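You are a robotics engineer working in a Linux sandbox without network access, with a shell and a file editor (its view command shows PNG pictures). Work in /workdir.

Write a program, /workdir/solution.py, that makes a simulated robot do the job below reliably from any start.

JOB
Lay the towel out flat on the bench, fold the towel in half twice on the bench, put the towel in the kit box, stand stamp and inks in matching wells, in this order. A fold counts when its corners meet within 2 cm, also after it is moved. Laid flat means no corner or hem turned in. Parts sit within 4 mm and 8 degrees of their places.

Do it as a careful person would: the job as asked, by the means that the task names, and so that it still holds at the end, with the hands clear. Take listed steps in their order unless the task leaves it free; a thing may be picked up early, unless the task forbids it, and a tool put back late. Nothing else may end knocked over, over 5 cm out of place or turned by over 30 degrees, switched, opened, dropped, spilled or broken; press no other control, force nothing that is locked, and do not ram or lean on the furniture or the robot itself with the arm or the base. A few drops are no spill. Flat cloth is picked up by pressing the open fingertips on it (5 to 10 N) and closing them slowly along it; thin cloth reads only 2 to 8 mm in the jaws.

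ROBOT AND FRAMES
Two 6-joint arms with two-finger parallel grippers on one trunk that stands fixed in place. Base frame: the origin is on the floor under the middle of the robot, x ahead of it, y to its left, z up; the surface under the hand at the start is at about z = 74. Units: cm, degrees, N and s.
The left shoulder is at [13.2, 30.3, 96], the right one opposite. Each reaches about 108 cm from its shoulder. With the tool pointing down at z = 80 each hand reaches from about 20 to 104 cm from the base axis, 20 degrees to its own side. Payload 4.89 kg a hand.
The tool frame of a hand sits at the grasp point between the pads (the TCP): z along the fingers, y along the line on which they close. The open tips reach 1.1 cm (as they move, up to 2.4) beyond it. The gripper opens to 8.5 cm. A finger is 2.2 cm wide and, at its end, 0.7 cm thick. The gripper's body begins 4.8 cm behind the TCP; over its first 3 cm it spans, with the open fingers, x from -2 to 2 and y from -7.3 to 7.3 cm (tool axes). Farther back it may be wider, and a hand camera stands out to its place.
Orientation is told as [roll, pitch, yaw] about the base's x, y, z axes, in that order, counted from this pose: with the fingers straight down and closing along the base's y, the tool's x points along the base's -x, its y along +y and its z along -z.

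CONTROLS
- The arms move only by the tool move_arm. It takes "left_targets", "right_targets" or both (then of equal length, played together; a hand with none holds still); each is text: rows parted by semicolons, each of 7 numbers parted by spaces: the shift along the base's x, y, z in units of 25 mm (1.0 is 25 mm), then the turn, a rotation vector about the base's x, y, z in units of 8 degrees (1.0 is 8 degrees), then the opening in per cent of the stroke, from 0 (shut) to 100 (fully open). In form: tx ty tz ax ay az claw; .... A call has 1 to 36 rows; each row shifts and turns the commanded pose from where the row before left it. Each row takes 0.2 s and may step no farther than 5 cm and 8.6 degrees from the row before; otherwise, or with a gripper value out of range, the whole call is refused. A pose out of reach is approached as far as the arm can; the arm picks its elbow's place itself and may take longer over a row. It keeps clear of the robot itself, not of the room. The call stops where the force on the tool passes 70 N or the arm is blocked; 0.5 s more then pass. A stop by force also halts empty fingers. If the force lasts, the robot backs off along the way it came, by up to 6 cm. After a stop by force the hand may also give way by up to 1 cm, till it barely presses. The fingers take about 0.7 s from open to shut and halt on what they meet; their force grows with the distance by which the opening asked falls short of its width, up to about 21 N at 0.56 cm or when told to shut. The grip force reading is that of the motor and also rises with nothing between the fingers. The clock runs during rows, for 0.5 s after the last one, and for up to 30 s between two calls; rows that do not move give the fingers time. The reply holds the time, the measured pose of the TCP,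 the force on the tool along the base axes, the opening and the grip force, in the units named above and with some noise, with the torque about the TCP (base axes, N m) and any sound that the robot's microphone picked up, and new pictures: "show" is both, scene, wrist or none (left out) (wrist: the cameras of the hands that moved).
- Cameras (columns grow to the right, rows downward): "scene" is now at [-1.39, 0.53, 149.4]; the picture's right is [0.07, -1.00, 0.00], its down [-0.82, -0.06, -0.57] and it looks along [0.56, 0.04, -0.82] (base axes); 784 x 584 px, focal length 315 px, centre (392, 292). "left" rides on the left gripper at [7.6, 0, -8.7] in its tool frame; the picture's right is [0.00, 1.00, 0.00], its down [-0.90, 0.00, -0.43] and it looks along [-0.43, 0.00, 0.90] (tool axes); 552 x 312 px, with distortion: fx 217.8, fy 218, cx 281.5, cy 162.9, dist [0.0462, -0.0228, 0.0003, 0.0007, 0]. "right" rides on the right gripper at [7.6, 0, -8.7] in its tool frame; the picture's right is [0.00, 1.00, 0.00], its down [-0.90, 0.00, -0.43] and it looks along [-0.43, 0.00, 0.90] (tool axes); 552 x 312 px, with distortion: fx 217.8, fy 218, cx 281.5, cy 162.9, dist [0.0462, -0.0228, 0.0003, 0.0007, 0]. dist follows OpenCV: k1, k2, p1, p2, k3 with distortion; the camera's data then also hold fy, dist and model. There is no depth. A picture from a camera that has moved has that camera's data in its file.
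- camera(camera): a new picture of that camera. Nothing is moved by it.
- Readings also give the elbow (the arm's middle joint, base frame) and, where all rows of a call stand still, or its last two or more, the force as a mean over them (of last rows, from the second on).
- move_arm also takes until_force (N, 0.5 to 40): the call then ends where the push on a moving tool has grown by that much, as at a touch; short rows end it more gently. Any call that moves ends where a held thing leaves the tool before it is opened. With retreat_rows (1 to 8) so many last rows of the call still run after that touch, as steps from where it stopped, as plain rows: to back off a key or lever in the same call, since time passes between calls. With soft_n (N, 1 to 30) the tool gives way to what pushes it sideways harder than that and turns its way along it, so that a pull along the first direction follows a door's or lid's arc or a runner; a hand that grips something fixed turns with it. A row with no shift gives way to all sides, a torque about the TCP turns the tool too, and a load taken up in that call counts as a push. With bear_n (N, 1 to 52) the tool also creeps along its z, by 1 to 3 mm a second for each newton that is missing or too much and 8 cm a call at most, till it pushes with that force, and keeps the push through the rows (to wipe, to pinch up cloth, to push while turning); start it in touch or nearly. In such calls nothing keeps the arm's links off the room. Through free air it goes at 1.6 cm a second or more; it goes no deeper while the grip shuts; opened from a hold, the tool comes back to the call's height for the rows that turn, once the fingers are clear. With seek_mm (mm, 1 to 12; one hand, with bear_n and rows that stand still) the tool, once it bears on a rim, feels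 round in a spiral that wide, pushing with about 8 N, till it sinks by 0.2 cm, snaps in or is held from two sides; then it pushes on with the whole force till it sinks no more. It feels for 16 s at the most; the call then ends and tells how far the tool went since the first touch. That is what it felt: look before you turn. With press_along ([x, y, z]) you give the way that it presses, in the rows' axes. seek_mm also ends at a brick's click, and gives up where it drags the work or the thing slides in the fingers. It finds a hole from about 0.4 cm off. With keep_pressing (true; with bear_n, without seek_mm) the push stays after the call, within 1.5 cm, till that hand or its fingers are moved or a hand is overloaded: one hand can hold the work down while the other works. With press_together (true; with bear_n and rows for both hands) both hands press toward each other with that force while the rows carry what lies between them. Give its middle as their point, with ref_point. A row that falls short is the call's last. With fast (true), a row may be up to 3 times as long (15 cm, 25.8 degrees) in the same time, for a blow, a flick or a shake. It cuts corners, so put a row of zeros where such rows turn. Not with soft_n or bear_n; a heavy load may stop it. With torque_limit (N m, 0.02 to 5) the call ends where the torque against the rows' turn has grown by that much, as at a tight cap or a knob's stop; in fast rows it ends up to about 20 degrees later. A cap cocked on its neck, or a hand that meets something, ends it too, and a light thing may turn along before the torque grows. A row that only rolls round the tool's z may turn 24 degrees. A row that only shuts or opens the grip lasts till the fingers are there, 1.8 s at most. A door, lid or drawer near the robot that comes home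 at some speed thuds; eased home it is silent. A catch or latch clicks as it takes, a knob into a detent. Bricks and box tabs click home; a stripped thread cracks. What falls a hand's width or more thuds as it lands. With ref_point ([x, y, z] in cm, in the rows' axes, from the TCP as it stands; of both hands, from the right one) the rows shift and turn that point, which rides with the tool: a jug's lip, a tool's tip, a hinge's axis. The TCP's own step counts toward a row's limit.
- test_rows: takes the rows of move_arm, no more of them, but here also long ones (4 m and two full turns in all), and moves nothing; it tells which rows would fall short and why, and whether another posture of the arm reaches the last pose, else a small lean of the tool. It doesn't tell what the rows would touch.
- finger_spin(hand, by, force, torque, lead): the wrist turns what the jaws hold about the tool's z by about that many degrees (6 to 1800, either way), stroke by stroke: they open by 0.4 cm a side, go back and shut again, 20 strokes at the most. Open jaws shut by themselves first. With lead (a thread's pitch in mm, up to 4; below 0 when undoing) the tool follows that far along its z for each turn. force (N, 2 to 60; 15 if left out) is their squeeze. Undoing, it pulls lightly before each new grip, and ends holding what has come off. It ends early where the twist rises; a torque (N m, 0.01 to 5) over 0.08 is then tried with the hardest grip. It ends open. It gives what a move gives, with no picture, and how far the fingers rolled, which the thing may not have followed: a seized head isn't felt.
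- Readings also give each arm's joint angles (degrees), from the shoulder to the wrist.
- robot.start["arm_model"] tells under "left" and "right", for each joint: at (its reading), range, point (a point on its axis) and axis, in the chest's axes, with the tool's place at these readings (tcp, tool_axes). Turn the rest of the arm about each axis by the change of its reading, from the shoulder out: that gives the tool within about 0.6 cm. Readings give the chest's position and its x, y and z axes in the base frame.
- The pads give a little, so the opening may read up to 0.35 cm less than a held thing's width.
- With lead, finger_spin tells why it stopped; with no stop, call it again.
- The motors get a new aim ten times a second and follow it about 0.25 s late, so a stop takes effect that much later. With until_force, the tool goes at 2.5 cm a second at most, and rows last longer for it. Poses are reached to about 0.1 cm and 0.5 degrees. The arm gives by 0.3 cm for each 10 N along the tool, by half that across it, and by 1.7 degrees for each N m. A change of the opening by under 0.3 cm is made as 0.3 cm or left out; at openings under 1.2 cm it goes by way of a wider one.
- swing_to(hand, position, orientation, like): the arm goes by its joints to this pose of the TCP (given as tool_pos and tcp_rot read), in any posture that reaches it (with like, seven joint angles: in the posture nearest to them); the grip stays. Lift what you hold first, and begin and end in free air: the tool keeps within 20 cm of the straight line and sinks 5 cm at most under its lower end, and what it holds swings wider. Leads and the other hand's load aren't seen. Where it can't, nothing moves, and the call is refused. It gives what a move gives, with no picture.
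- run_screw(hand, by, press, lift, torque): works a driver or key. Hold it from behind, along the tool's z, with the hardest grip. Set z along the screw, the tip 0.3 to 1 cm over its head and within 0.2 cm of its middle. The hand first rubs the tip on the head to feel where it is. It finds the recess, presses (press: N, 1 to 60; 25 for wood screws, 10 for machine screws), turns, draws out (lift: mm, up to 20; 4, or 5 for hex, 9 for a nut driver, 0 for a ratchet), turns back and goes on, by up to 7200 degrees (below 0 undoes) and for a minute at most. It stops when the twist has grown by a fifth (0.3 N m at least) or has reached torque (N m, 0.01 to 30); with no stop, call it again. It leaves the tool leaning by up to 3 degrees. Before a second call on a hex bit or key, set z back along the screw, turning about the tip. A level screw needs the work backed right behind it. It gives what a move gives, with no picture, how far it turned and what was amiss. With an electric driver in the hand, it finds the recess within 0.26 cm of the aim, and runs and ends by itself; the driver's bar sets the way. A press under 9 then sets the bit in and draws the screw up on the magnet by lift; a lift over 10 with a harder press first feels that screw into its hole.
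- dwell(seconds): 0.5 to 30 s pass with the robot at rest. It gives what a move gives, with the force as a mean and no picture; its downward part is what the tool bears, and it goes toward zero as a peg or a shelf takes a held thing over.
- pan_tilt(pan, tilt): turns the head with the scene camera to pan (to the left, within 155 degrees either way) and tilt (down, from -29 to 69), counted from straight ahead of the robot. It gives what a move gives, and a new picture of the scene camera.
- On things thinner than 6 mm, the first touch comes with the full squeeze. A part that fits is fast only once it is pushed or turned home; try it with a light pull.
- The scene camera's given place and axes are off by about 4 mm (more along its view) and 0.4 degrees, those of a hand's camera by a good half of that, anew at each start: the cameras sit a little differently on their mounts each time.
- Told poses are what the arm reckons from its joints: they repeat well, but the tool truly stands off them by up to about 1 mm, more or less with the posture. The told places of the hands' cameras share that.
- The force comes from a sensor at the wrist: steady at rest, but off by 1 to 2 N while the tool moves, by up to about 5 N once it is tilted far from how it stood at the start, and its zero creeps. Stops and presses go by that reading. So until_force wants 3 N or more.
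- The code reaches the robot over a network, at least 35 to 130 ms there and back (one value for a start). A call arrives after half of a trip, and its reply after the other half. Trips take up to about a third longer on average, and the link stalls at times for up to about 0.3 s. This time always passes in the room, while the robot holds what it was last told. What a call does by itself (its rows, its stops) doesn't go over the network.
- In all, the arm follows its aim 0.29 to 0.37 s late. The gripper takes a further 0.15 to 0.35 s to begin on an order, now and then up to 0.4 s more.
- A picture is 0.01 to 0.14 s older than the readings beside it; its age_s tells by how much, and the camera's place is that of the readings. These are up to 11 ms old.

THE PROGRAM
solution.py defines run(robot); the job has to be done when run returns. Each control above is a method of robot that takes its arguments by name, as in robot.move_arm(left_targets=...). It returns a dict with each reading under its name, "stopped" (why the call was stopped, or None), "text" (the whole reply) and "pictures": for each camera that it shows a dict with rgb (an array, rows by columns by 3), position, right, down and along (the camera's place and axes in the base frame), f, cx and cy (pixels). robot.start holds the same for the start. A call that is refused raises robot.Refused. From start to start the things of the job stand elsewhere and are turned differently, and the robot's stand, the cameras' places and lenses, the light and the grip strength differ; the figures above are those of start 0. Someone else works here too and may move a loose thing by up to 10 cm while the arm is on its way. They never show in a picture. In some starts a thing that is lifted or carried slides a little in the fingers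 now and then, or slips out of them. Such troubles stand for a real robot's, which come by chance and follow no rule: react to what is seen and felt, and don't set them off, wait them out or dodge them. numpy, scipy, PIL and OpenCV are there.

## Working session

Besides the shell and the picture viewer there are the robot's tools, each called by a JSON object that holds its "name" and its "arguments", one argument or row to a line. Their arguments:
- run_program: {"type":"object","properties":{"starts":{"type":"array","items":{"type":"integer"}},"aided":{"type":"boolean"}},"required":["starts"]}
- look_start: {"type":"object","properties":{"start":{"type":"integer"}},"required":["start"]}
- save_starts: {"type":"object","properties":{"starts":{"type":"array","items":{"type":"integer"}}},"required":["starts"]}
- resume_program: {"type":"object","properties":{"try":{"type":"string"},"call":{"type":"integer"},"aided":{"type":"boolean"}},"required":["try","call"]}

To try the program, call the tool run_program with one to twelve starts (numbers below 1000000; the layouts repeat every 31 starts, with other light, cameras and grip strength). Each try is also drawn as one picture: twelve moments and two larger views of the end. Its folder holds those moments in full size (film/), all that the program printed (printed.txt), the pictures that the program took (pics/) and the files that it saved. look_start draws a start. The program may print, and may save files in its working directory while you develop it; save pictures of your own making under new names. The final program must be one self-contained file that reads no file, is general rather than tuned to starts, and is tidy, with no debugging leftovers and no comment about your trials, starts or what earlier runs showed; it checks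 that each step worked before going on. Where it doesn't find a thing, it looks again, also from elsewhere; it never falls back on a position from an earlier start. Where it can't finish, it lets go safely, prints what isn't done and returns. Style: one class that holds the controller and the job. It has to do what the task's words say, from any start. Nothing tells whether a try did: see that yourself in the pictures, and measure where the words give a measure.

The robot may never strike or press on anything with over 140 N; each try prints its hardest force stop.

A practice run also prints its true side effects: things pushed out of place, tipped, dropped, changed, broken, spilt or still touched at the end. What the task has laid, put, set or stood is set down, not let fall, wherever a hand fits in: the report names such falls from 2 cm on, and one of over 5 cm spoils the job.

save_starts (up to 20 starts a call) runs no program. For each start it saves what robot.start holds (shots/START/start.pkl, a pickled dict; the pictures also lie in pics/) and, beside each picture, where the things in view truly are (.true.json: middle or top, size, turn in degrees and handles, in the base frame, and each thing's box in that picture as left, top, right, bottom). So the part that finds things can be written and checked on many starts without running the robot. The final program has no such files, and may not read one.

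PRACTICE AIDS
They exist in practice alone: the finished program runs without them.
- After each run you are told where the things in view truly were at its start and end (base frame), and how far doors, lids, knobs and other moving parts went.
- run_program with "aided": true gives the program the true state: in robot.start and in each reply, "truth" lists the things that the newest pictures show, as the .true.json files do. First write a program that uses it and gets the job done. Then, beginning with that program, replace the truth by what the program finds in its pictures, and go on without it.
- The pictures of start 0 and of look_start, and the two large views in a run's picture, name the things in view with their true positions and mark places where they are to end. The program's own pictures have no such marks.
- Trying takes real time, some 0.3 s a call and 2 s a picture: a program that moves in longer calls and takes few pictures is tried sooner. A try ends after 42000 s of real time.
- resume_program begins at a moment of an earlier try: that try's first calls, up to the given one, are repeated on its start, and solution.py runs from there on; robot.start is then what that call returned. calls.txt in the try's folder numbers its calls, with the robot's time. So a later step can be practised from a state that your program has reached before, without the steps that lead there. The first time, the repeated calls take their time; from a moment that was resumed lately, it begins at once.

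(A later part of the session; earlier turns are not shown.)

View /workdir/tmp/a.png

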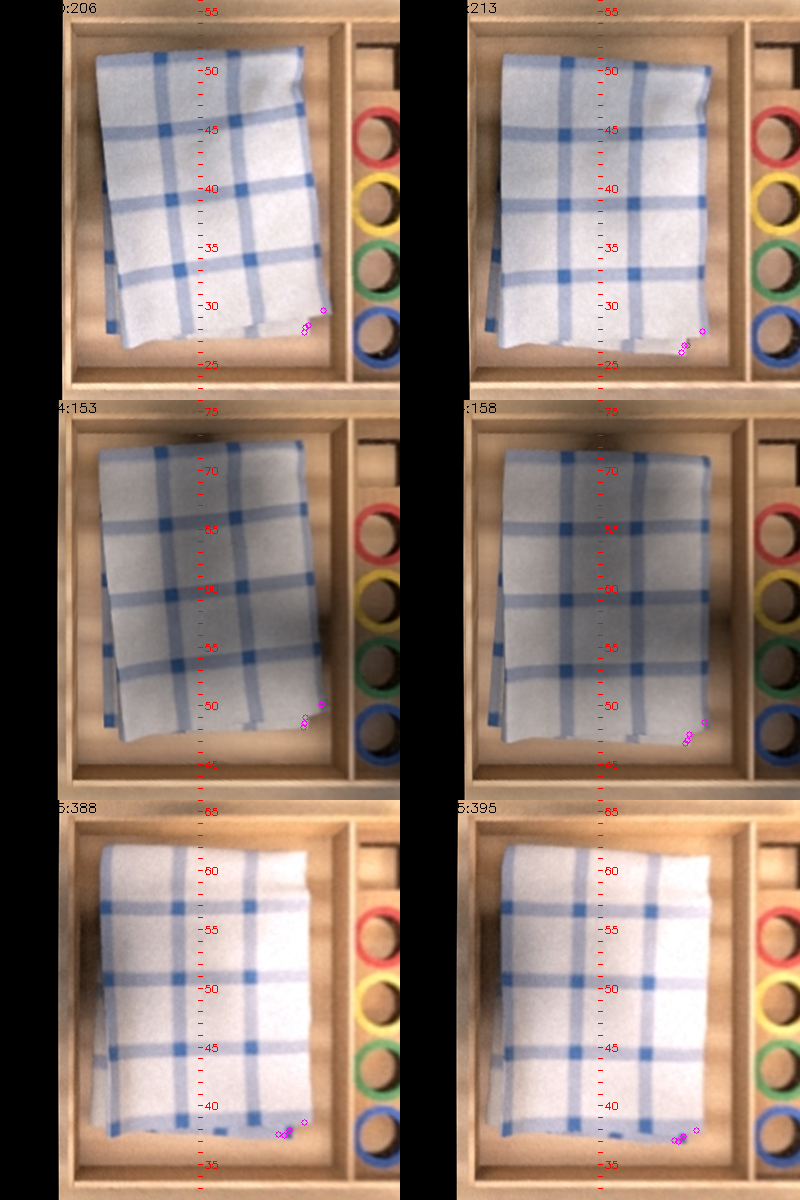

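```bash
cd /workdir && python3 - <<'EOF'
import glob,re
for f in sorted(glob.glob('runs/1[3-5]*/log.txt')):
    if f.startswith('runs/159'): continue
    o=None
    for l in open(f):
        if l.startswith('>> PLAN'): m=re.search(r'span (\S+) drop (\S+)',l); o=[f[5:-8].replace('start',''),*(m.groups() if m else [])]
        if o and l.startswith('>> K bx.'):
            w=l.split()
            if w[2]=='bx.pin': o+=['w',*w[-2:]]
            if w[2]=='bx.hang': o+=['hang',*w[5:9],'w',*w[-2:]]
            if w[2]=='bx.see': print(' '.join(o+['see',w[8],w[13],l.split('|')[1].strip()]).replace(' 0.',' .').replace('-0.','-.')); o=None
EOF
grep -E '^(131|153) t' runs/159_start304/log.txt | cut -c1-60; grep -E '^(131|156) t' runs/159_start302/log.txt | cut -c1-60; ls runs | grep -v '_start[0-9]*$' | tail -5; ls dev; grep -n "CREASE_BITES =" src_bak_*/00_head.py | cut -c1-80
```

```text
131_25 13.5 18.4 w .38 1.08 hang .1 -.1 .1 -1.1 w .35 1.05 see -.7 .4 2.3/2.7
132_25 13.4 18.4 w .59 1.08 hang .8 .2 -.2 -1.6 w .49 1.05 see -1.2 1.0 1.7/1.8
133_104 13.0 17.9 w 1.45 1.15 hang .7 .0 .0 -2.0 w 1.45 1.13 see -1.8 .3 2.2/2.9
133_106 12.9 17.9 w 1.08 1.15 hang -.4 .5 -.5 -1.4 w 1.08 .56 see -1.1 1.3 1.9/2.1
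133_120 13.1 18.2 w 1.08 1.12 hang -1.7 .1 -.1 -2.2 w .72 1.16 see -1.9 1.5 3.0/3.0
133_122 13.2 17.3 w .65 .95 hang -1.1 .0 .0 -2.1 w .6 .95 see -2.2 1.3 2.7/2.7
133_94 13.1 18.4 w .6 1.4 hang .5 .0 -.0 -2.6 w .6 1.35 see -2.2 .6 2.4/2.4
133_97 13.1 17.7 w .6 1.08 hang .6 .4 -.4 -2.8 w .48 1.03 see -2.2 3.0 5.0/5.1
134_156 13.3 18.7 w .55 .99 hang -.1 -.1 .1 -2.4 w .55 .96 see -2.1 1.0 2.6/2.6
134_187 13.2 18.4 w 1.08 .8 hang -.1 -.6 .6 -1.1 w 1.04 .76 see -.5 .5 2.3/2.3
140_220 13.0 17.9 w 1.12 .84 hang .4 .4 -.4 -.6 w 1.08 .72 see -.2 .3 .7/1.7
141_108 13.2 18.4 w .84 1.48 hang -.0 .3 -.3 -2.8 w .75 1.45 see -1.9 1.0 2.5/2.6
141_182 13.5 17.8 w .53 .65 hang -1.4 .0 -.0 -.2 w .53 .53 see .1 .5 3.0/3.0
141_187 13.2 18.3 w 1.23 .76 hang 2.0 .0 .0 .2 w 1.2 .65 see .1 -.4 2.7/2.7
141_215 13.3 17.6 w 1.31 .71 hang -1.4 .1 -.1 -1.3 w .69 .69 see -2.2 1.3 2.8/2.8
141_223 13.0 17.8 w 1.16 .64 hang .9 .2 -.2 -1.8 w 1.08 .64 see -1.2 -.1 4.4/4.6
142_108 13.2 20.5 w .87 1.19 hang -3.8 .1 -.1 -5.6 w .35 1.16 see -3.1 1.7 12.8/13.3
142_182 13.1 18.5 w 1.01 .65 hang -.5 -.0 .0 -1.3 w .41 .55 see -.8 -.9 2.5/2.5
142_187 13.3 19.4 w .65 .65 hang -.1 -.9 .9 -1.7 w .44 .65 see -.9 .8 2.3/2.5
142_223 13.4 19.3 w .8 .68 hang 1.2 -.7 .7 -1.0 w .76 .68 see -.8 .2 2.1/2.2
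143_108 13.6 19.1 w .43 .72 hang .1 .3 -.3 -2.9 w .43 .72 see -2.8 3.2 4.3/4.3
143_182 13.1 18.5 w 1.15 .36 hang -1.1 -.6 .6 -.8 w 1.01 .36 see -.2 -1.6 4.6/4.8
143_187 13.6 19.3 w .4 .44 hang -.4 -.7 .7 -1.7 w .4 .4 see -1.4 -.4 2.4/3.3
143_201 13.6 19.3 w .52 .72 hang 1.0 .2 -.2 -2.1 w .52 .72 see -1.7 2.6 5.2/5.2
143_217 13.0 18.8 w .4 .55 hang -.8 -.1 .1 -1.4 w .4 .44 see -.8 -1.2 4.2/4.3
143_224 13.8 19.5 w .88 .8 hang -.2 -.0 .0 -1.8 w .83 .8 see -1.4 1.2 2.6/2.6
144_108 13.6 20.5 w .61 .96 hang .0 1.1 -1.1 -1.8 w .43 .87 see -1.9 1.6 4.4/4.5
144_187 13.1 20.5 w 1.27 .68 hang .2 .0 .0 -.8 w 1.23 .61 see -.4 .1 1.6/2.8
144_201 13.7 20.5 w .6 1.0 hang .1 -.6 .6 -1.9 w .29 .48 see -1.7 .7 3.0/3.2
144_217 13.4 20.5 w 1.21 .44 hang -3.0 .0 .0 -5.4 w 1.12 .44 see -1.8 3.1 14.1/14.2
144_224 13.3 20.5 w .48 .65 hang .4 .0 .0 .0 w .36 .59 see .5 -.6 1.8/1.9
144_94 13.2 20.5 w .47 .68 hang -1.0 .0 -.0 -2.6 w .45 .33 see -2.1 .8 2.3/2.3
144_97 13.3 20.5 w .36 .67 hang -1.7 -.1 .1 -2.2 w .36 .41 see -1.8 1.5 2.9/3.7
145_125 43.0 14.9 hang [55.4, 12.3, 7.1] rel w 8.51 .36 see rel 2.8 1.8/2.1 top 2.8 .26 w 8.51 4.03
145_151 43.1 14.7 hang [53.5, 19.8, 6.9] rel w .32 2.94 see rel 3.6 6.9/6.9 top 3.6 .26 w 8.51 2.94
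145_156 19.2 14.9 w .2 .32 hang 3.1 1.9 -1.9 -2.1 w .17 .23 see rel 5.4 29.9/30.0 top 5.4 .36 w 8.53 8.53
145_182 19.2 14.9 w .72 .65 hang 2.8 2.4 -2.4 -2.7 w .19 .24 see rel 5.9 22.8/22.8 top 5.9 .36 w 8.47 5.04
145_215 42.6 14.7 hang [57.9, -15.1, 7.0] rel w 8.51 .44 see rel 3.8 12.5/12.5 top 3.8 .24 w 8.51 8.51
145_223 42.9 14.9 hang [59.8, 13.3, 6.3] rel w .36 3.04 see rel 3.3 2.6/2.6 top 3.3 .25 w 8.48 3.04
154_223 15.3 21.7 w .68 .76 hang -1.7 .0 -.0 -2.2 w .24 .6 see -1.8 2.3 3.1/3.1
155_223 15.9 21.3 w .6 .4 hang -.1 -.1 .1 -2.9 w .36 .36 see -2.0 .6 2.3/3.2
155_94 16.0 21.4 w .8 .4 hang .1 .1 -.1 -.9 w .4 .35 see -.2 -.3 .7/0.9
156_156 16.6 21.7 w .32 .41 hang -.5 .0 .0 -1.7 w .32 .41 see -.8 .5 1.0/1.0
156_200 16.3 21.5 w .64 .35 hang -.2 -.0 .0 -.8 w .61 .35 see .2 .4 .9/1.0
156_223 16.2 21.3 w .4 .4 hang -.3 .1 -.1 -1.9 w .4 .4 see -.7 .3 .8/1.5
156_224 17.0 21.5 w .36 .41 hang .3 -.1 .1 -2.0 w .36 .41 see -1.4 2.5 3.0/3.0
157_256 15.5 21.2 w .36 .36 hang .0 .0 -.0 -2.7 w .36 .32 see -1.6 1.7 2.4/2.5
157_262 15.6 21.3 w .36 .23 hang -2.6 -.1 .1 -3.1 w .36 .23 see -.8 3.0 7.9/8.4
157_276 15.8 21.8 w .48 .63 hang -.3 .1 -.1 -1.9 w .48 .63 see -1.5 1.5 2.3/2.4
131 t341 r1240 neatened/find_towel/look_at left 
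153 t403 r1424 neatened/find_towel/look_at right 
131 t339 r1108 neatened/find_towel/look_at left 
156 t408 r1341 neatened/find_towel/look_at left 
a.py
at.py
b.py
b.sh
base.py
bot.py
build.sh
bx.py
byc.py
byc2.py
cal.py
core.py
cr.py
crop.py
cz.py
dbt.py
e1.py
e2.py
e3.py
e4.py
e5.py
ed.py
f1.py
f2.py
f3.py
f4.py
fl.py
g.sh
g1.py
g2.py
gaps.py
gs.py
harness.py
hc.py
hg.py
ho.py
k.sh
kc.py
keys.py
last.sh
lc.py
lint.py
loc.py
lp.sh
lq.py
ly.py
m1.py
m2.py
m3.py
maps.py
mk.py
mont.py
nudge.py
off.py
own.py
p.py
pad.py
pin.py
pl.sh
pp.py
prof.py
ps.py
q.py
q.sh
r.py
r2.py
r3.py
rel.py
rep.py
rl.sh
rz.py
rz2.py
save.py
saved.py
sc.py
scans.py
seq.py
sh.py
sil.py
sk.py
slip.py
sm.py
sp.py
sp2.py
st.py
sum.sh
t1.py
t2.py
t3.py
t4.py
t5.py
t6.py
t7.py
t8.py
ten.py
top.py
v.py
v.sh
v144.py
v145.py
v146.py
v147.py
v2.sh
vis.py
vs.py
w.sh
w1.py
w2.py
w3.py
w4.py
w5.py
w6.py
w7.py
w8.py
w9.py
x.py
x1.py
x2.py
x3.py
y.py
z.py
zm.py
zoom.py
src_bak_104/00_head.py:49:CREASE_BITES = {1: 2.3, 2: 3.2, 4: 3.3}     # how much
src_bak_125/00_head.py:50:CREASE_BITES = {1: 2.3, 2: 5.5, 4: 3.3}     # how much
src_bak_133/00_head.py:50:CREASE_BITES = {1: 2.3, 2: 5.5, 4: 6.3}     # how much
src_bak_139/00_head.py:52:CREASE_BITES = {1: 2.3, 2: 2.2, 4: 6.3}     # how much
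src_bak_140/00_head.py:52:CREASE_BITES = {1: 2.3, 2: 2.2, 4: 6.3}     # how much
src_bak_142/00_head.py:51:CREASE_BITES = {1: 2.3, 2: 2.2, 4: 6.3}     # how much
src_bak_154/00_head.py:50:CREASE_BITES = {1: 2.3, 2: 2.1, 4: 2.8}     # how much
src_bak_156/00_head.py:50:CREASE_BITES = {1: 2.3, 2: 2.1, 4: 2.8}     # how much
src_bak_157/00_head.py:51:CREASE_BITES = {1: 2.3, 2: 2.1, 4: 2.8}     # how much
```

```bash
cd /workdir && cat dev/save.py && grep -E '^>> PLAN' runs/159_start304/log.txt | head -3 | cut -c1-120; ls runs/159_start304/ctx1*
```

```text
# usage: save.py run:call ...  -> dev/saved.py
import sys,pickle,glob,zlib,base64,numpy as np
sys.path.insert(0,'dev'); from t5 import recs
out={}
for a in sys.argv[1:]:
    run,n=a.split(':'); n=int(n)
    st=[r for r in recs('runs/'+run) if r[0]==n][0][2]
    fs=sorted(glob.glob(f'runs/{run}/ctx*.pkl')); f=([f for f in fs if int(f[-7:-4])<=n] or fs[:1])[-1]
    c=pickle.load(open(f,'rb')); b=c['bench']; b.grid=None; b.inside=np.float16(np.round(b.inside*8)/8); b.clear=np.float16(np.round(b.clear*8)/8)
    out[a]=(st,c)
open('dev/saved.py','w').write('SAVED=%r\n'%base64.b64encode(zlib.compress(pickle.dumps(out),9)))
>> PLAN brink [66.6, 8.6, -1.0]>[59,9,0] c2.4 sense 1/0 span 42.6 drop 14.9 [-90,0,0,30] [-90,0,0,30]
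>> PLAN brink [51.1, 9.0, 89.7]>[67,3,0] c2.0 sense -1/-1 span 16.1 drop 21.7 [-90,7,7,-30] [-90,-7,-7,-30]
>> PLAN wall [65.9, 1.7, -0.9]>[69,-31,0] c0.5 sense 1/1 span 16.0 drop 21.3 [-90,0,0,0] [90,0,0,10]
runs/159_start304/ctx129.pkl
runs/159_start304/ctx151.pkl
runs/159_start304/ctx156.pkl
runs/159_start304/ctx162.pkl
runs/159_start304/ctx177.pkl
runs/159_start304/ctx191.pkl
```

```bash
cd /workdir && python3 dev/save.py 159_start304:131 && cat > dev/c0.py <<'EOF'

def geo(j,plan,shape):
    box, way = j.box_round(shape), j.toward(plan.berth.heading)
    out = plan.sense * plan.crease.hem * j.leftward(way)
    loose, fixed = (box.corners[(box.corners @ (out + s * way)).argmax()] for s in (-1, 1))
    return loose,fixed,way,out
def v_stroke(j,plan,shape):
    loose,fixed,way,out=geo(j,plan,shape)
    pin=fixed-1.3*way-1.8*out; end=loose+2.0*way-3.0*out
    for run,hands in product((9,7,5,3),permutations(HANDS)):
        if j.shove(dict(zip(hands,([pin,pin+.2*way],[end+run*j.unit(way+.12*out),end]))),rows=4+run): return run,hands
def v_brush(j,plan,shape,z=.5):
    loose,fixed,way,out=geo(j,plan,shape); end=loose+2.0*way-4.0*out
    for h in sorted(HANDS,key=lambda h:j.gap(end,j.arms[h].base)):
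        s=j.cheapest({h:list(j.pressings(h,[end+5*way+2*out,end]))},0.)
        if s:
            s=s[h]; j.travel({h:j.raised(s.pose,2.)},over=BENCH_Z+8,opening=0.)
            j.play({h:[j.raised(p,z-.3) for p in(s.pose,s.pose,s.last,s.last)]},[3,2,8,1]); j.lift([h],7); return h
def v_pull(j,plan,shape,by=2.5):
    loose,fixed,way,out=geo(j,plan,shape); spot=loose+5.5*way-6.5*out
    for h in sorted(HANDS,key=lambda h:j.gap(spot,j.arms[h].base)):
        for pose in j.stances(h,spot,way,0.,TOP_BITE+.8):
            j.make_way(h,[pose]); j.pinch({h:SimpleNamespace(pose=pose,out=way,bite=TOP_BITE)}); w=j.width(h)
            p=j.shifted(j.pose(h),-by*j.unit(.5*way+out)); j.move({h:[p,j.raised(p,-1.2)]},step=.6)
            j.stroke({h:-way},TOP_BITE+1.8,3,(1,7,2)); j.lift([h],7); return h,w
def see(j,tag):
    s=j.find_towel(36); log('>> VAR',tag,round(time.time()-j.t0)); _seen(j,s); k=C_(j)
    return s,np.linalg.norm((k[:,None]-k[None])[...,:2],axis=2).max()
def _sw(j,*a): log('>> W',[j.width(h) for h in HANDS])
around('pinch_crease',None,_sw)
def boxing(j,bites):
    for CREASE_BITES[4] in bites:
        shape=j.find_towel(36); j.order=np.argsort(C_(j)[:,2])
        crease=j.out_to_hem(j.changed(j.crease_of(shape,0.,4),hem=-1,sidestep=.4),shape)
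        plan=j.plan_lift(crease); j.pick_up(plan,j.pinch_crease)
        if min(map(j.width,HANDS))>.15: j.fly(plan); return plan
        j.move({h:[j.shifted(j.pose(h),z=BENCH_Z+1)] for h in HANDS},step=1.); j.release_ridge(3.)
EOF
cat > dev/c.py <<'EOF'
@resumed
def run(j):
    plan=boxing(j,(2.0,2.8)); s,g=see(j,'boxed')
    for v in (v_stroke,v_brush,v_pull):
        if g>1.5 or v is v_stroke: s,g=see(j,(v.__name__,v(j,plan,s)))
EOF
dev/build.sh dev/harness.py dev/gaps.py dev/saved.py dev/c0.py dev/c.py && cat > tmp/t3.py <<'EOF'
import sys; sys.path.insert(0,'tmp')
from fake import *
import time
around=lambda *a:0
exec(open('dev/c0.py').read())
for s in map(int,sys.argv[1:]):
  j=fake(s); o=[]
  for sgn in (1,-1):
    for hem in (1,-1):
        way=sgn*j.box.along; c=j.box.bay+1.0*way; sh=shp(j,c,way,24.4,18); j.park(*HANDS)
        p=SimpleNamespace(berth=SimpleNamespace(heading=j.heading(way)),sense=1,crease=SimpleNamespace(hem=hem))
        r=v_stroke(j,p,sh); o.append(r and (r[0],r[1][0][0]))
  if s==25: o+=[v_brush(j,p,sh),v_pull(j,p,sh)]
  print(s,j.box.bay.round(),o,round(j.low,1))
EOF
(export OMP_NUM_THREADS=1; python3 tmp/t3.py 25 11 13 & python3 tmp/t3.py 23 9 18; wait) 2>&1 | cut -c1-200
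```

```text
23 [49. 29.] [None, None, None, None] 28.0
9 [ 69. -21.] [None, None, None, None] 30.4
18 [49. 24.] [None, None, None, None] 33.6
25 [ 59. -31.] [None, (5, 'l'), None, None, 'right', ('right', 0.45)] 2.8
11 [39. -1.] [None, None, None, None] 30.3
13 [39. 19.] [None, None, None, None] 26.9
```

```bash
cd /workdir && python3 - <<'EOF'
import sys; sys.path.insert(0,'dev')
from ed import *
sub('dev/c0.py','''    pin=fixed-1.3*way-1.8*out; end=loose+2.0*way-3.0*out
    for run,hands in product((9,7,5,3),permutations(HANDS)):
''','''    end=loose+2.0*way-3.0*out
    for ins,run,hands in product((1.3,1.9,2.5),(9,7,5,3),permutations(HANDS)):
        pin=fixed-ins*way-(ins+.5)*out
''')
sub('dev/c0.py','pin+.2*way','pin+.02*way'); sub('dev/c0.py','return run,hands','return run,hands,ins')
sub('tmp/t3.py','r[1][0][0])','r[1][0][0],r[2])')
EOF
dev/build.sh dev/harness.py dev/gaps.py dev/saved.py dev/c0.py dev/c.py && (export OMP_NUM_THREADS=1; python3 tmp/t3.py 25 11 13 & python3 tmp/t3.py 23 9 18; wait) 2>&1 | cut -c1-200
```

```text
23 [49. 29.] [None, None, None, None] 28.0
9 [ 69. -21.] [None, None, None, None] 30.4
18 [49. 24.] [None, None, None, None] 33.6
25 [ 59. -31.] [None, (5, 'l', 1.3), (5, 'r', 1.9), None, 'right', ('right', 0.45)] 2.3
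11 [39. -1.] [None, None, None, None] 30.3
13 [39. 19.] [None, None, None, None] 26.9
```

```bash
cd /workdir && python3 - <<'EOF'
import sys; sys.path.insert(0,'dev')
from ed import *
M='55_smooth.py'
method(M,'pressings','''
    def pressings(self, hand, points, slants):
        """The ways for the shut fingertips to go from point to point without turning."""
        now, heading = self.pose(hand)[3], self.heading(points[1] - points[0])
        lean = 1.05 * max((self.leaned(hand, self.at(point, BENCH_Z + 2, 0.0))[4:6] for point in points),
                          key=np.linalg.norm)
        floor = TRAY_Z + PAD_THICKNESS if self.depth_in_bay(points[0]) > 0 else BENCH_Z
        for turn, *slant in product((-90, 90, 0, 180), slants, slants):
            pose = self.unwound(hand, self.at(points[0], floor, heading + turn, lean + slant))
            pose[2] += abs(self.turn_of(pose).as_matrix()[2, :2]) @ FINGERTIP_HALVES
            last = self.shifted(pose, points[1] - points[0])
            if all(self.comfortable(hand, end, 0.4) and self.headroom(end, 0.0) > 0.6
                   and (not any(slant) or self.manageable(hand, end)) for end in (pose, last)):
                cost = (turn % 180 == 0) + abs(pose[3] - now) / 300 + np.hypot(*slant) / 10
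                yield SimpleNamespace(pose=pose, last=last, cost=cost)
''')
sub(M,'def shove(self, tracks, rows=13):','def shove(self, tracks, rows=13, slants=(0,)):')
sub(M,'''self.cheapest({hand: list(self.pressings(hand, track)) for hand, track in tracks.items()}, 0.0)''','''self.cheapest({hand: list(self.pressings(hand, track, slants))
                                for hand, track in tracks.items()}, 0.0)''')
sub('dev/c0.py','rows=4+run)','rows=4+run,slants=(0,-18,18))')
sub('dev/c0.py','(9,7,5,3)','(8,5)')
EOF
dev/build.sh dev/harness.py dev/gaps.py dev/saved.py dev/c0.py dev/c.py && (export OMP_NUM_THREADS=1; python3 tmp/t3.py 25 11 13 & python3 tmp/t3.py 23 9 18; wait) 2>&1 | cut -c1-200
```

```text
Traceback (most recent call last):
  File "/workdir/tmp/t3.py", line 13, in <module>
    if s==25: o+=[v_brush(j,p,sh),v_pull(j,p,sh)]
                  ~~~~~~~^^^^^^^^
  File "<string>", line 16, in v_brush
TypeError: KitJob.pressings() missing 1 required positional argument: 'slants'
23 [49. 29.] [(5, 'l', 1.9), (5, 'l', 1.9), (5, 'l', 1.3), (8, 'l', 1.3)] -1.4
['<module>', 'park', 'go', 'move'] -0.8 [ 56.88 -28.5   85.35  -0.    -9.79  -9.79] [ 78.   -27.3   85.28  96.84  -0.     9.79]
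9 [ 69. -21.] [(5, 'l', 1.3), (8, 'l', 1.3), (5, 'l', 1.3), (5, 'r', 1.3)] -1.8
18 [49. 24.] [(5, 'l', 1.9), (8, 'r', 1.9), (5, 'l', 1.3), (8, 'l', 1.3)] -0.6
```

```bash
cd /workdir && python3 - <<'EOF'
import sys; sys.path.insert(0,'dev')
from ed import *
M='55_smooth.py'
method(M,'shove','''
    def shove(self, tracks, rows=13, crowded=False):
        """Press shut fingertips on the cloth and slide them from point to point, if the arms can.

        Crowded hands lean apart, and come and go sideways.
        """
        stands = self.cheapest({hand: list(self.pressings(hand, track, SLANTS if crowded else [0]))
                                for hand, track in tracks.items()}, 0.0)
        if not stands:
            return False
        above = {hand: self.raised(stand.pose, 0.9) for hand, stand in stands.items()}
        if crowded:
            self.close_in(above, 0.0)
            self.go({hand: [pose] for hand, pose in above.items()})
        else:
            self.travel(above, over=BENCH_Z + 8, opening=0.0)
        self.play({hand: self.pose(hand) + np.outer([0, 1, 1], stand.last - stand.pose)
                   for hand, stand in stands.items()}, [4, rows, 1], bear_n=4, press_along=[0, 0, -1])
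        if crowded:
            self.back_out(0.0)
        else:
            self.lift(stands, 7)
        return True
''')
F='60_fold.py'
sub(F,'''        self.travel({hand: self.aside(hand, stand) for hand, stand in stands.items()}, opening=RIDGE_OPENING)
        self.go({hand: [self.shifted(stand, z=BENCH_Z + 7)] for hand, stand in stands.items()})
''','''        self.close_in(stands, RIDGE_OPENING)
''')
method(F,'release_ridge','''
    def release_ridge(self, opening):
        self.set_jaws(HANDS, 1.8)
        self.back_out(opening)
''')
method(F,'aside','')
open('src/10_arm.py','a').write('''    def aside(self, hand, pose):
        """A pose above this one, and well away from the other hand."""
        away = self.unit(self.parked(hand)[:2] - self.parked(OTHER[hand])[:2])
        return self.at(pose[:2] + 12 * away, BENCH_Z + 13, pose[3], pose[4:6] / 2)

    def close_in(self, poses, opening):
        """Bring both hands, each from its own side, above poses that are near each other."""
        self.travel({hand: self.aside(hand, pose) for hand, pose in poses.items()}, opening=opening)
        self.go({hand: [self.shifted(pose, z=BENCH_Z + 7)] for hand, pose in poses.items()})

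    def back_out(self, opening):
        """Draw both hands back along their fingers, and part them."""
        poses = {hand: self.pose(hand) for hand in HANDS}
        self.move({hand: [pose - [*7.0 * self.fingers_of(pose), 0, 0, 0], self.aside(hand, pose)]
                   for hand, pose in poses.items()}, step=2.0, opening=opening)

''')
sub('00_head.py','TRUNK_FRONT =','SLANTS = (0, -18, 18)           # by which hands lean apart that work close together\nTRUNK_FRONT =')
sub('dev/c0.py','slants=(0,-18,18)','crowded=True'); sub('dev/c0.py','[end+5*way+2*out,end]))','[end+5*way+2*out,end],[0]))')
EOF
dev/build.sh dev/harness.py dev/gaps.py dev/saved.py dev/c0.py dev/c.py && (export OMP_NUM_THREADS=1; python3 tmp/t3.py 25 11 & python3 tmp/t3.py 23 9; wait) 2>&1 | cut -c1-200
```

```text
23 [49. 29.] [(5, 'l', 1.9), (5, 'l', 1.9), (5, 'l', 1.3), (8, 'l', 1.3)] 2.9
9 [ 69. -21.] [(5, 'l', 1.3), (8, 'l', 1.3), (5, 'l', 1.3), (5, 'r', 1.3)] 3.2
25 [ 59. -31.] [(8, 'l', 1.9), (5, 'l', 1.3), (8, 'r', 1.3), (5, 'r', 1.3), 'right', ('right', 0.45)] 0.9
11 [39. -1.] [(5, 'r', 1.3), (5, 'r', 1.9), (8, 'r', 1.3), (8, 'l', 1.3)] 3.0
```

{"name": "resume_program", "arguments": {
  "try": "159_start304",
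  "call": 131,
  "aided": true
}}

```text
start 304: the program ran to its end; ended at 442 s after 40 calls; force stops 0; side effects: none; picture: runs/160_start304/film.png
truly, at the start (base frame, cm): towel middle [76.7, 16.5, 76.3], its own corners [[73.8, 28.4, 74.1], [82.9, 17.0, 74.1], [65.1, 9.1, 74.1], [75.8, 28.2, 74.4]], 16% lying open; bench top [82.3, -39.5, 74.0], turned -90.0 degrees; kit box top [58.8, -31.2, 74.5], turned -90.0 degrees; dot stamp middle [60.2, -56.6, 77.6], turned 173.0 degrees; red ink pot middle [66.8, -57.3, 76.9], turned -97.0 degrees; yellow ink pot middle [53.7, -55.8, 76.9], turned -97.0 degrees; green ink pot middle [48.0, -56.3, 76.9], turned -50.0 degrees; blue ink pot middle [73.3, -58.1, 76.9], turned -97.0 degrees; kit box middle [58.8, -34.5, 75.8], turned -90.0 degrees; ink tray middle [60.2, -56.6, 74.5], turned -97.0 degrees
truly, at the end (base frame, cm): towel middle [48.7, -30.2, 75.3], its own corners [[42.3, -36.9, 75.9], [41.9, -34.4, 77.6], [42.1, -36.5, 76.4], [42.2, -36.6, 76.4]], 20% lying open; bench top [82.3, -39.5, 74.0], turned -90.0 degrees; kit box top [55.6, -30.4, 74.5], turned -86.0 degrees; dot stamp middle [60.2, -56.6, 77.6], turned 173.0 degrees; red ink pot middle [66.8, -57.3, 76.9], turned -97.0 degrees; yellow ink pot middle [53.7, -55.8, 76.9], turned -97.0 degrees; green ink pot middle [48.0, -56.3, 76.9], turned -50.0 degrees; blue ink pot middle [73.3, -58.1, 76.9], turned -97.0 degrees; kit box middle [55.8, -33.7, 75.8], turned -86.0 degrees; ink tray middle [60.2, -56.6, 74.5], turned -97.0 degrees
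```

```bash
cd /workdir && cat > dev/cs.sh <<'EOF'
d=$(ls -d runs/*_start304* | sort | tail -1); grep -E '^>> (K |VAR|W )|Error|shove/play|brush/play' $d/log.txt | sed -E 's/^>> //; s/  +/ /g; s/([ -])0\./\1./g; s/\| top \S+//' | cut -c1-170; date
EOF
bash dev/cs.sh
```

```text
W [0.35, .53]
K bx.pin 13 len -.4 -.1 .1 -.3 out .0 .0 -.0 -.2 at 21.5 16.9 z .0 .2 .3 1.5 | .5/1.5  w .35 .48
K bx.hang 16 len -.4 .0 -.0 -.8 out -.1 .1 -.1 -.0 at 22.7 16.5 | 2.6/2.6  w .35 .48
VAR boxed 196
K bx.see 21 len -.6 -.1 .1 -.3 out .3 .2 -.2 -.6 at 20.5 16.9 z .5 .6 .9 2.0 | .9/1.7  w 5.04 8.47
25 t409 r220 shove/play l[51.0,-36.6,75.0,-97.2,4.9,-7.4] F[1.7,0.5,4.0] w0.0 r[72.2,-37.8,75.5,-89.9,-18.1,-.1] F[-5.0,0.0,3.5] w0.0 
VAR ('v_stroke', (8, ('right', 'left'), 1.3)) 233
K bx.see 29 len -.3 -.1 .1 .2 out .3 .1 -.1 -1.5 at 23.4 15.3 z .7 .6 .9 2.7 | 1.8/2.7  w .0 8.51
VAR ('v_brush', None) 235
K bx.see 31 len -.3 -.1 .1 .2 out .3 .1 -.1 -1.5 at 23.4 15.3 z .7 .6 .9 2.7 | 1.8/2.7  w .0 8.51
VAR ('v_pull', ('right', .44)) 326
K bx.see 40 len -.1 -.1 .1 .3 out .3 .1 -.1 -2.2 at 27.7 14.1 z 1.8 2.3 2.3 3.5 | 2.5/3.0  w .0 8.51
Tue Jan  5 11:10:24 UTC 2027
```

```bash
cd /workdir && cat > dev/c.py <<'EOF'
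def _stop(j,*a): raise TimeoutError
around('draw_down',_stop)
@resumed
def run(j):
    plan=boxing(j,(1.6,))
EOF
dev/build.sh dev/harness.py dev/gaps.py dev/saved.py dev/c0.py dev/c.py
```

```text
(no output)
```

{"name": "resume_program", "arguments": {
  "try": "159_start304",
  "call": 131,
  "aided": true
}}

```text
start 304: the program ran to its end; ended at 382 s after 16 calls; force stops 0; side effects: towel is still touched; picture: runs/161_start304/film.png
truly, at the start (base frame, cm): towel middle [76.7, 16.5, 76.3], its own corners [[73.8, 28.4, 74.1], [82.9, 17.0, 74.1], [65.1, 9.1, 74.1], [75.8, 28.2, 74.4]], 16% lying open; bench top [82.3, -39.5, 74.0], turned -90.0 degrees; kit box top [58.8, -31.2, 74.5], turned -90.0 degrees; dot stamp middle [60.2, -56.6, 77.6], turned 173.0 degrees; red ink pot middle [66.8, -57.3, 76.9], turned -97.0 degrees; yellow ink pot middle [53.7, -55.8, 76.9], turned -97.0 degrees; green ink pot middle [48.0, -56.3, 76.9], turned -50.0 degrees; blue ink pot middle [73.3, -58.1, 76.9], turned -97.0 degrees; kit box middle [58.8, -34.5, 75.8], turned -90.0 degrees; ink tray middle [60.2, -56.6, 74.5], turned -97.0 degrees
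truly, at the end (base frame, cm): towel middle [40.7, -31.2, 90.9], its own corners [[42.1, -39.2, 79.5], [39.6, -39.3, 80.1], [40.5, -39.1, 79.4], [41.0, -39.4, 79.3]], 4% lying open; bench top [82.3, -39.5, 74.0], turned -90.0 degrees; kit box top [58.8, -31.2, 74.5], turned -90.0 degrees; dot stamp middle [60.2, -56.6, 77.6], turned 173.0 degrees; red ink pot middle [66.8, -57.3, 76.9], turned -97.0 degrees; yellow ink pot middle [53.7, -55.8, 76.9], turned -97.0 degrees; green ink pot middle [48.0, -56.3, 76.9], turned -50.0 degrees; blue ink pot middle [73.3, -58.1, 76.9], turned -97.0 degrees; kit box middle [58.8, -34.5, 75.8], turned -90.0 degrees; ink tray middle [60.2, -56.6, 74.5], turned -97.0 degrees
EXC TimeoutError
```

```bash
cd /workdir && bash dev/cs.sh && sed -i 's/(1.6,)/(2.35,)/' dev/c.py && dev/build.sh dev/harness.py dev/gaps.py dev/saved.py dev/c0.py dev/c.py
```

```text
W [0.44, .44]
K bx.pin 13 len -.5 -.2 .2 -.3 out .0 .0 -.0 -.2 at 21.8 16.7 z .0 .2 .3 1.5 | .6/1.5  w .44 .4
K bx.hang 16 len -.2 .1 -.1 -.7 out -.1 .1 -.1 .1 at 22.7 17.0 | 2.5/2.6  w .44 .4
 def _stop(j,*a): raise TimeoutError
TimeoutError
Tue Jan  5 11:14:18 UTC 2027
```

{"name": "resume_program", "arguments": {
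  "try": "159_start304",
  "call": 131,
  "aided": true
}}

```text
start 304: the program ran to its end; ended at 382 s after 16 calls; force stops 0; side effects: towel is still touched; picture: runs/162_start304/film.png
truly, at the start (base frame, cm): towel middle [76.7, 16.5, 76.3], its own corners [[73.8, 28.4, 74.1], [82.9, 17.0, 74.1], [65.1, 9.1, 74.1], [75.8, 28.2, 74.4]], 16% lying open; bench top [82.3, -39.5, 74.0], turned -90.0 degrees; kit box top [58.8, -31.2, 74.5], turned -90.0 degrees; dot stamp middle [60.2, -56.6, 77.6], turned 173.0 degrees; red ink pot middle [66.8, -57.3, 76.9], turned -97.0 degrees; yellow ink pot middle [53.7, -55.8, 76.9], turned -97.0 degrees; green ink pot middle [48.0, -56.3, 76.9], turned -50.0 degrees; blue ink pot middle [73.3, -58.1, 76.9], turned -97.0 degrees; kit box middle [58.8, -34.5, 75.8], turned -90.0 degrees; ink tray middle [60.2, -56.6, 74.5], turned -97.0 degrees
truly, at the end (base frame, cm): towel middle [40.7, -31.3, 90.5], its own corners [[42.2, -39.2, 79.1], [39.8, -39.6, 79.9], [40.5, -39.2, 78.9], [41.1, -39.5, 78.9]], 4% lying open; bench top [82.3, -39.5, 74.0], turned -90.0 degrees; kit box top [58.8, -31.2, 74.5], turned -90.0 degrees; dot stamp middle [60.2, -56.6, 77.6], turned 173.0 degrees; red ink pot middle [66.8, -57.3, 76.9], turned -97.0 degrees; yellow ink pot middle [53.7, -55.8, 76.9], turned -97.0 degrees; green ink pot middle [48.0, -56.3, 76.9], turned -50.0 degrees; blue ink pot middle [73.3, -58.1, 76.9], turned -97.0 degrees; kit box middle [58.8, -34.5, 75.8], turned -90.0 degrees; ink tray middle [60.2, -56.6, 74.5], turned -97.0 degrees
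EXC TimeoutError
```

```bash
cd /workdir && bash dev/cs.sh; python3 dev/fl.py 159_289 159_290 159_303 159_305 | sed 's/\([ (z,]\)0\./\1./g'
```

```text
W [0.4, .44]
K bx.pin 13 len -.4 -.1 .1 -.3 out .1 .0 -.0 -.1 at 21.4 16.1 z .0 .2 .3 1.5 | .5/1.5  w .35 .4
K bx.hang 16 len -.2 .0 .0 -1.0 out -.2 .1 -.1 .3 at 22.4 16.4 | 2.4/2.6  w .35 .4
 def _stop(j,*a): raise TimeoutError
TimeoutError
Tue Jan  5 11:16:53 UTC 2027
159_289 a20 trail@66 a45 a40 s49 SPRn@134 a61 a57 s43 i SPRf@219 a74 s32 trail@298 SPRf@298 a42 s53 SPRf@365 a54 a50 s57 SPRn@454 a58 trail@520 a36 a33 s53 SPRn@586 a57 s41 i SPRf@653 a64 s41 SPRn@711 a83 a83 a81 s37 i SPRf@788 [347:c1 2.5(z1.4,3.4) c2 1.0(z1.5,.9)] i [360:c1 1.6(z2.1,1.5)] i [372:c1 1.6(z2.2,1.6)] s40 i SPRf@915 [407:c0 2.1(z.0,3.3) c2 1.0(z.4,.8)] i [418:c0 2.0(z.0,3.5) c2 .8(z.6,.4)] s41 i SPRf@1013 [457:c1 1.5(z1.8,1.4) c2 .9(z1.5,.9)] i [471:c1 1.4(z1.8,1.3) c2 .8(z1.5,.8)] s40 i SPRf@1122 [506:c0 2.0(z.0,3.0)] i [516:c0 2.0(z.0,3.3)] s42 i SPRf@1218 [551:c1 1.4(z1.6,1.5)] ERR@1251
159_290 a19 trail@48 a38 s57 SPRn@107 a25 trail@150 a34 s54 SPRn@203 a46 s44 i SPRf@275 [123:] [132:] FLAT@309 a52 a26 a28 a28 ERR@577 put_down@584 a28 put_down@617 a16 trail@655 a31 trail@697 a30 trail@737 a30 s38 i SPRf@834 a30 put_down@879 a14 trail@921 a42 s57 SPRf@974 a55 s43 i SPRf@1036 [408:c0 1.7(z.0,2.5)] i i i [426:c0 1.7(z.0,2.4) c1 1.1(z.0,2.3)] i i [440:c0 1.3(z.0,2.0)] i [450:c0 1.2(z.0,1.9) c1 .6(z.0,2.0)] s42 i SPRf@1212 [493:c1 1.0(z1.8,1.2) c2 .9(z1.0,.7)] i [503:c1 1.0(z1.8,1.1) c2 .8(z1.0,.7)] ERR@1254
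159_303 a17 trail@62 a33 s51 SPRn@133 a49 s40 i SPRf@199 a87 [101:c0 1.5(z.5,1.4) c2 .1(z1.2,3.8) c3 2.5(z.0,7.4)] a87 i i i i i a90 [137:c2 .3(z.0,2.9) c3 2.6(z.0,7.2)] a91 i i i a91 [162:c2 .1(z.0,2.9) c3 1.8(z.0,7.0)] a91 s35 i SPRf@414 a91 s43 i SPRf@478 [222:] [231:] FLAT@511 a53 ERR@601 put_down@608 a53 put_down@643 a15 trail@684 a37 trail@722 a30 s54 SPRf@774 a48 a48 a47 a44 s38 i SPRf@914 a53 s36 SPRn@967 a89 s40 i SPRf@1024 [448:c0 .8(z.0,.5) c2 1.0(z1.5,1.4)] i i [462:c0 .8(z.0,.5) c2 .8(z1.6,1.1)] i [472:c0 .8(z.0,.5)] s41 i SPRf@1140 [505:c0 1.0(z.5,.9) c3 1.2(z.0,2.2)] i [515:c0 1.0(z.5,.8) c3 1.2(z.0,2.0)] i [525:c0 1.0(z.5,.8) c3 1.1(z.0,2.0)] [534:c3 1.2(z.0,2.2)] [543:c3 1.3(z.0,2.3)] [552:c3 1.3(z.0,2.2)] FLAT@1237 ERR@1254
159_305 a19 trail@52 a38 s40 i SPRf@128 [78:c3 .3(z.2,4.5)] a92 i i i [103:c2 1.7(z.0,1.7) c3 .5(z.2,5.3)] i i i [129:c2 1.5(z.0,1.5) c3 .8(z.1,4.9)] i i i [155:c3 4.1(z.1,8.7)] s35 i SPRf@391 [188:c2 1.3(z.0,5.2) c3 1.4(z.6,1.4)] i i [208:c1 .8(z.0,.9) c2 1.9(z.0,5.9) c3 1.0(z.6,1.2)] s40 i SPRf@512 a91 a91 [249:c1 .0(z1.6,2.5) c2 .1(z1.0,2.3) c3 .9(z.0,.6)] a91 i i i i [280:c1 1.5(z.6,1.3) c3 .8(z.0,.4)] i [296:c3 .9(z.0,.4)] [312:] FLAT@677 a52 a26 a28 a28 ERR@943 put_down@950 a28 put_down@983 a15 trail@1024 a32 trail@1063 a47 s40 i SPRf@1121 a53 s40 SPRn@1200 [518:c1 1.0(z2.0,1.4)] i ERR@1252
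```

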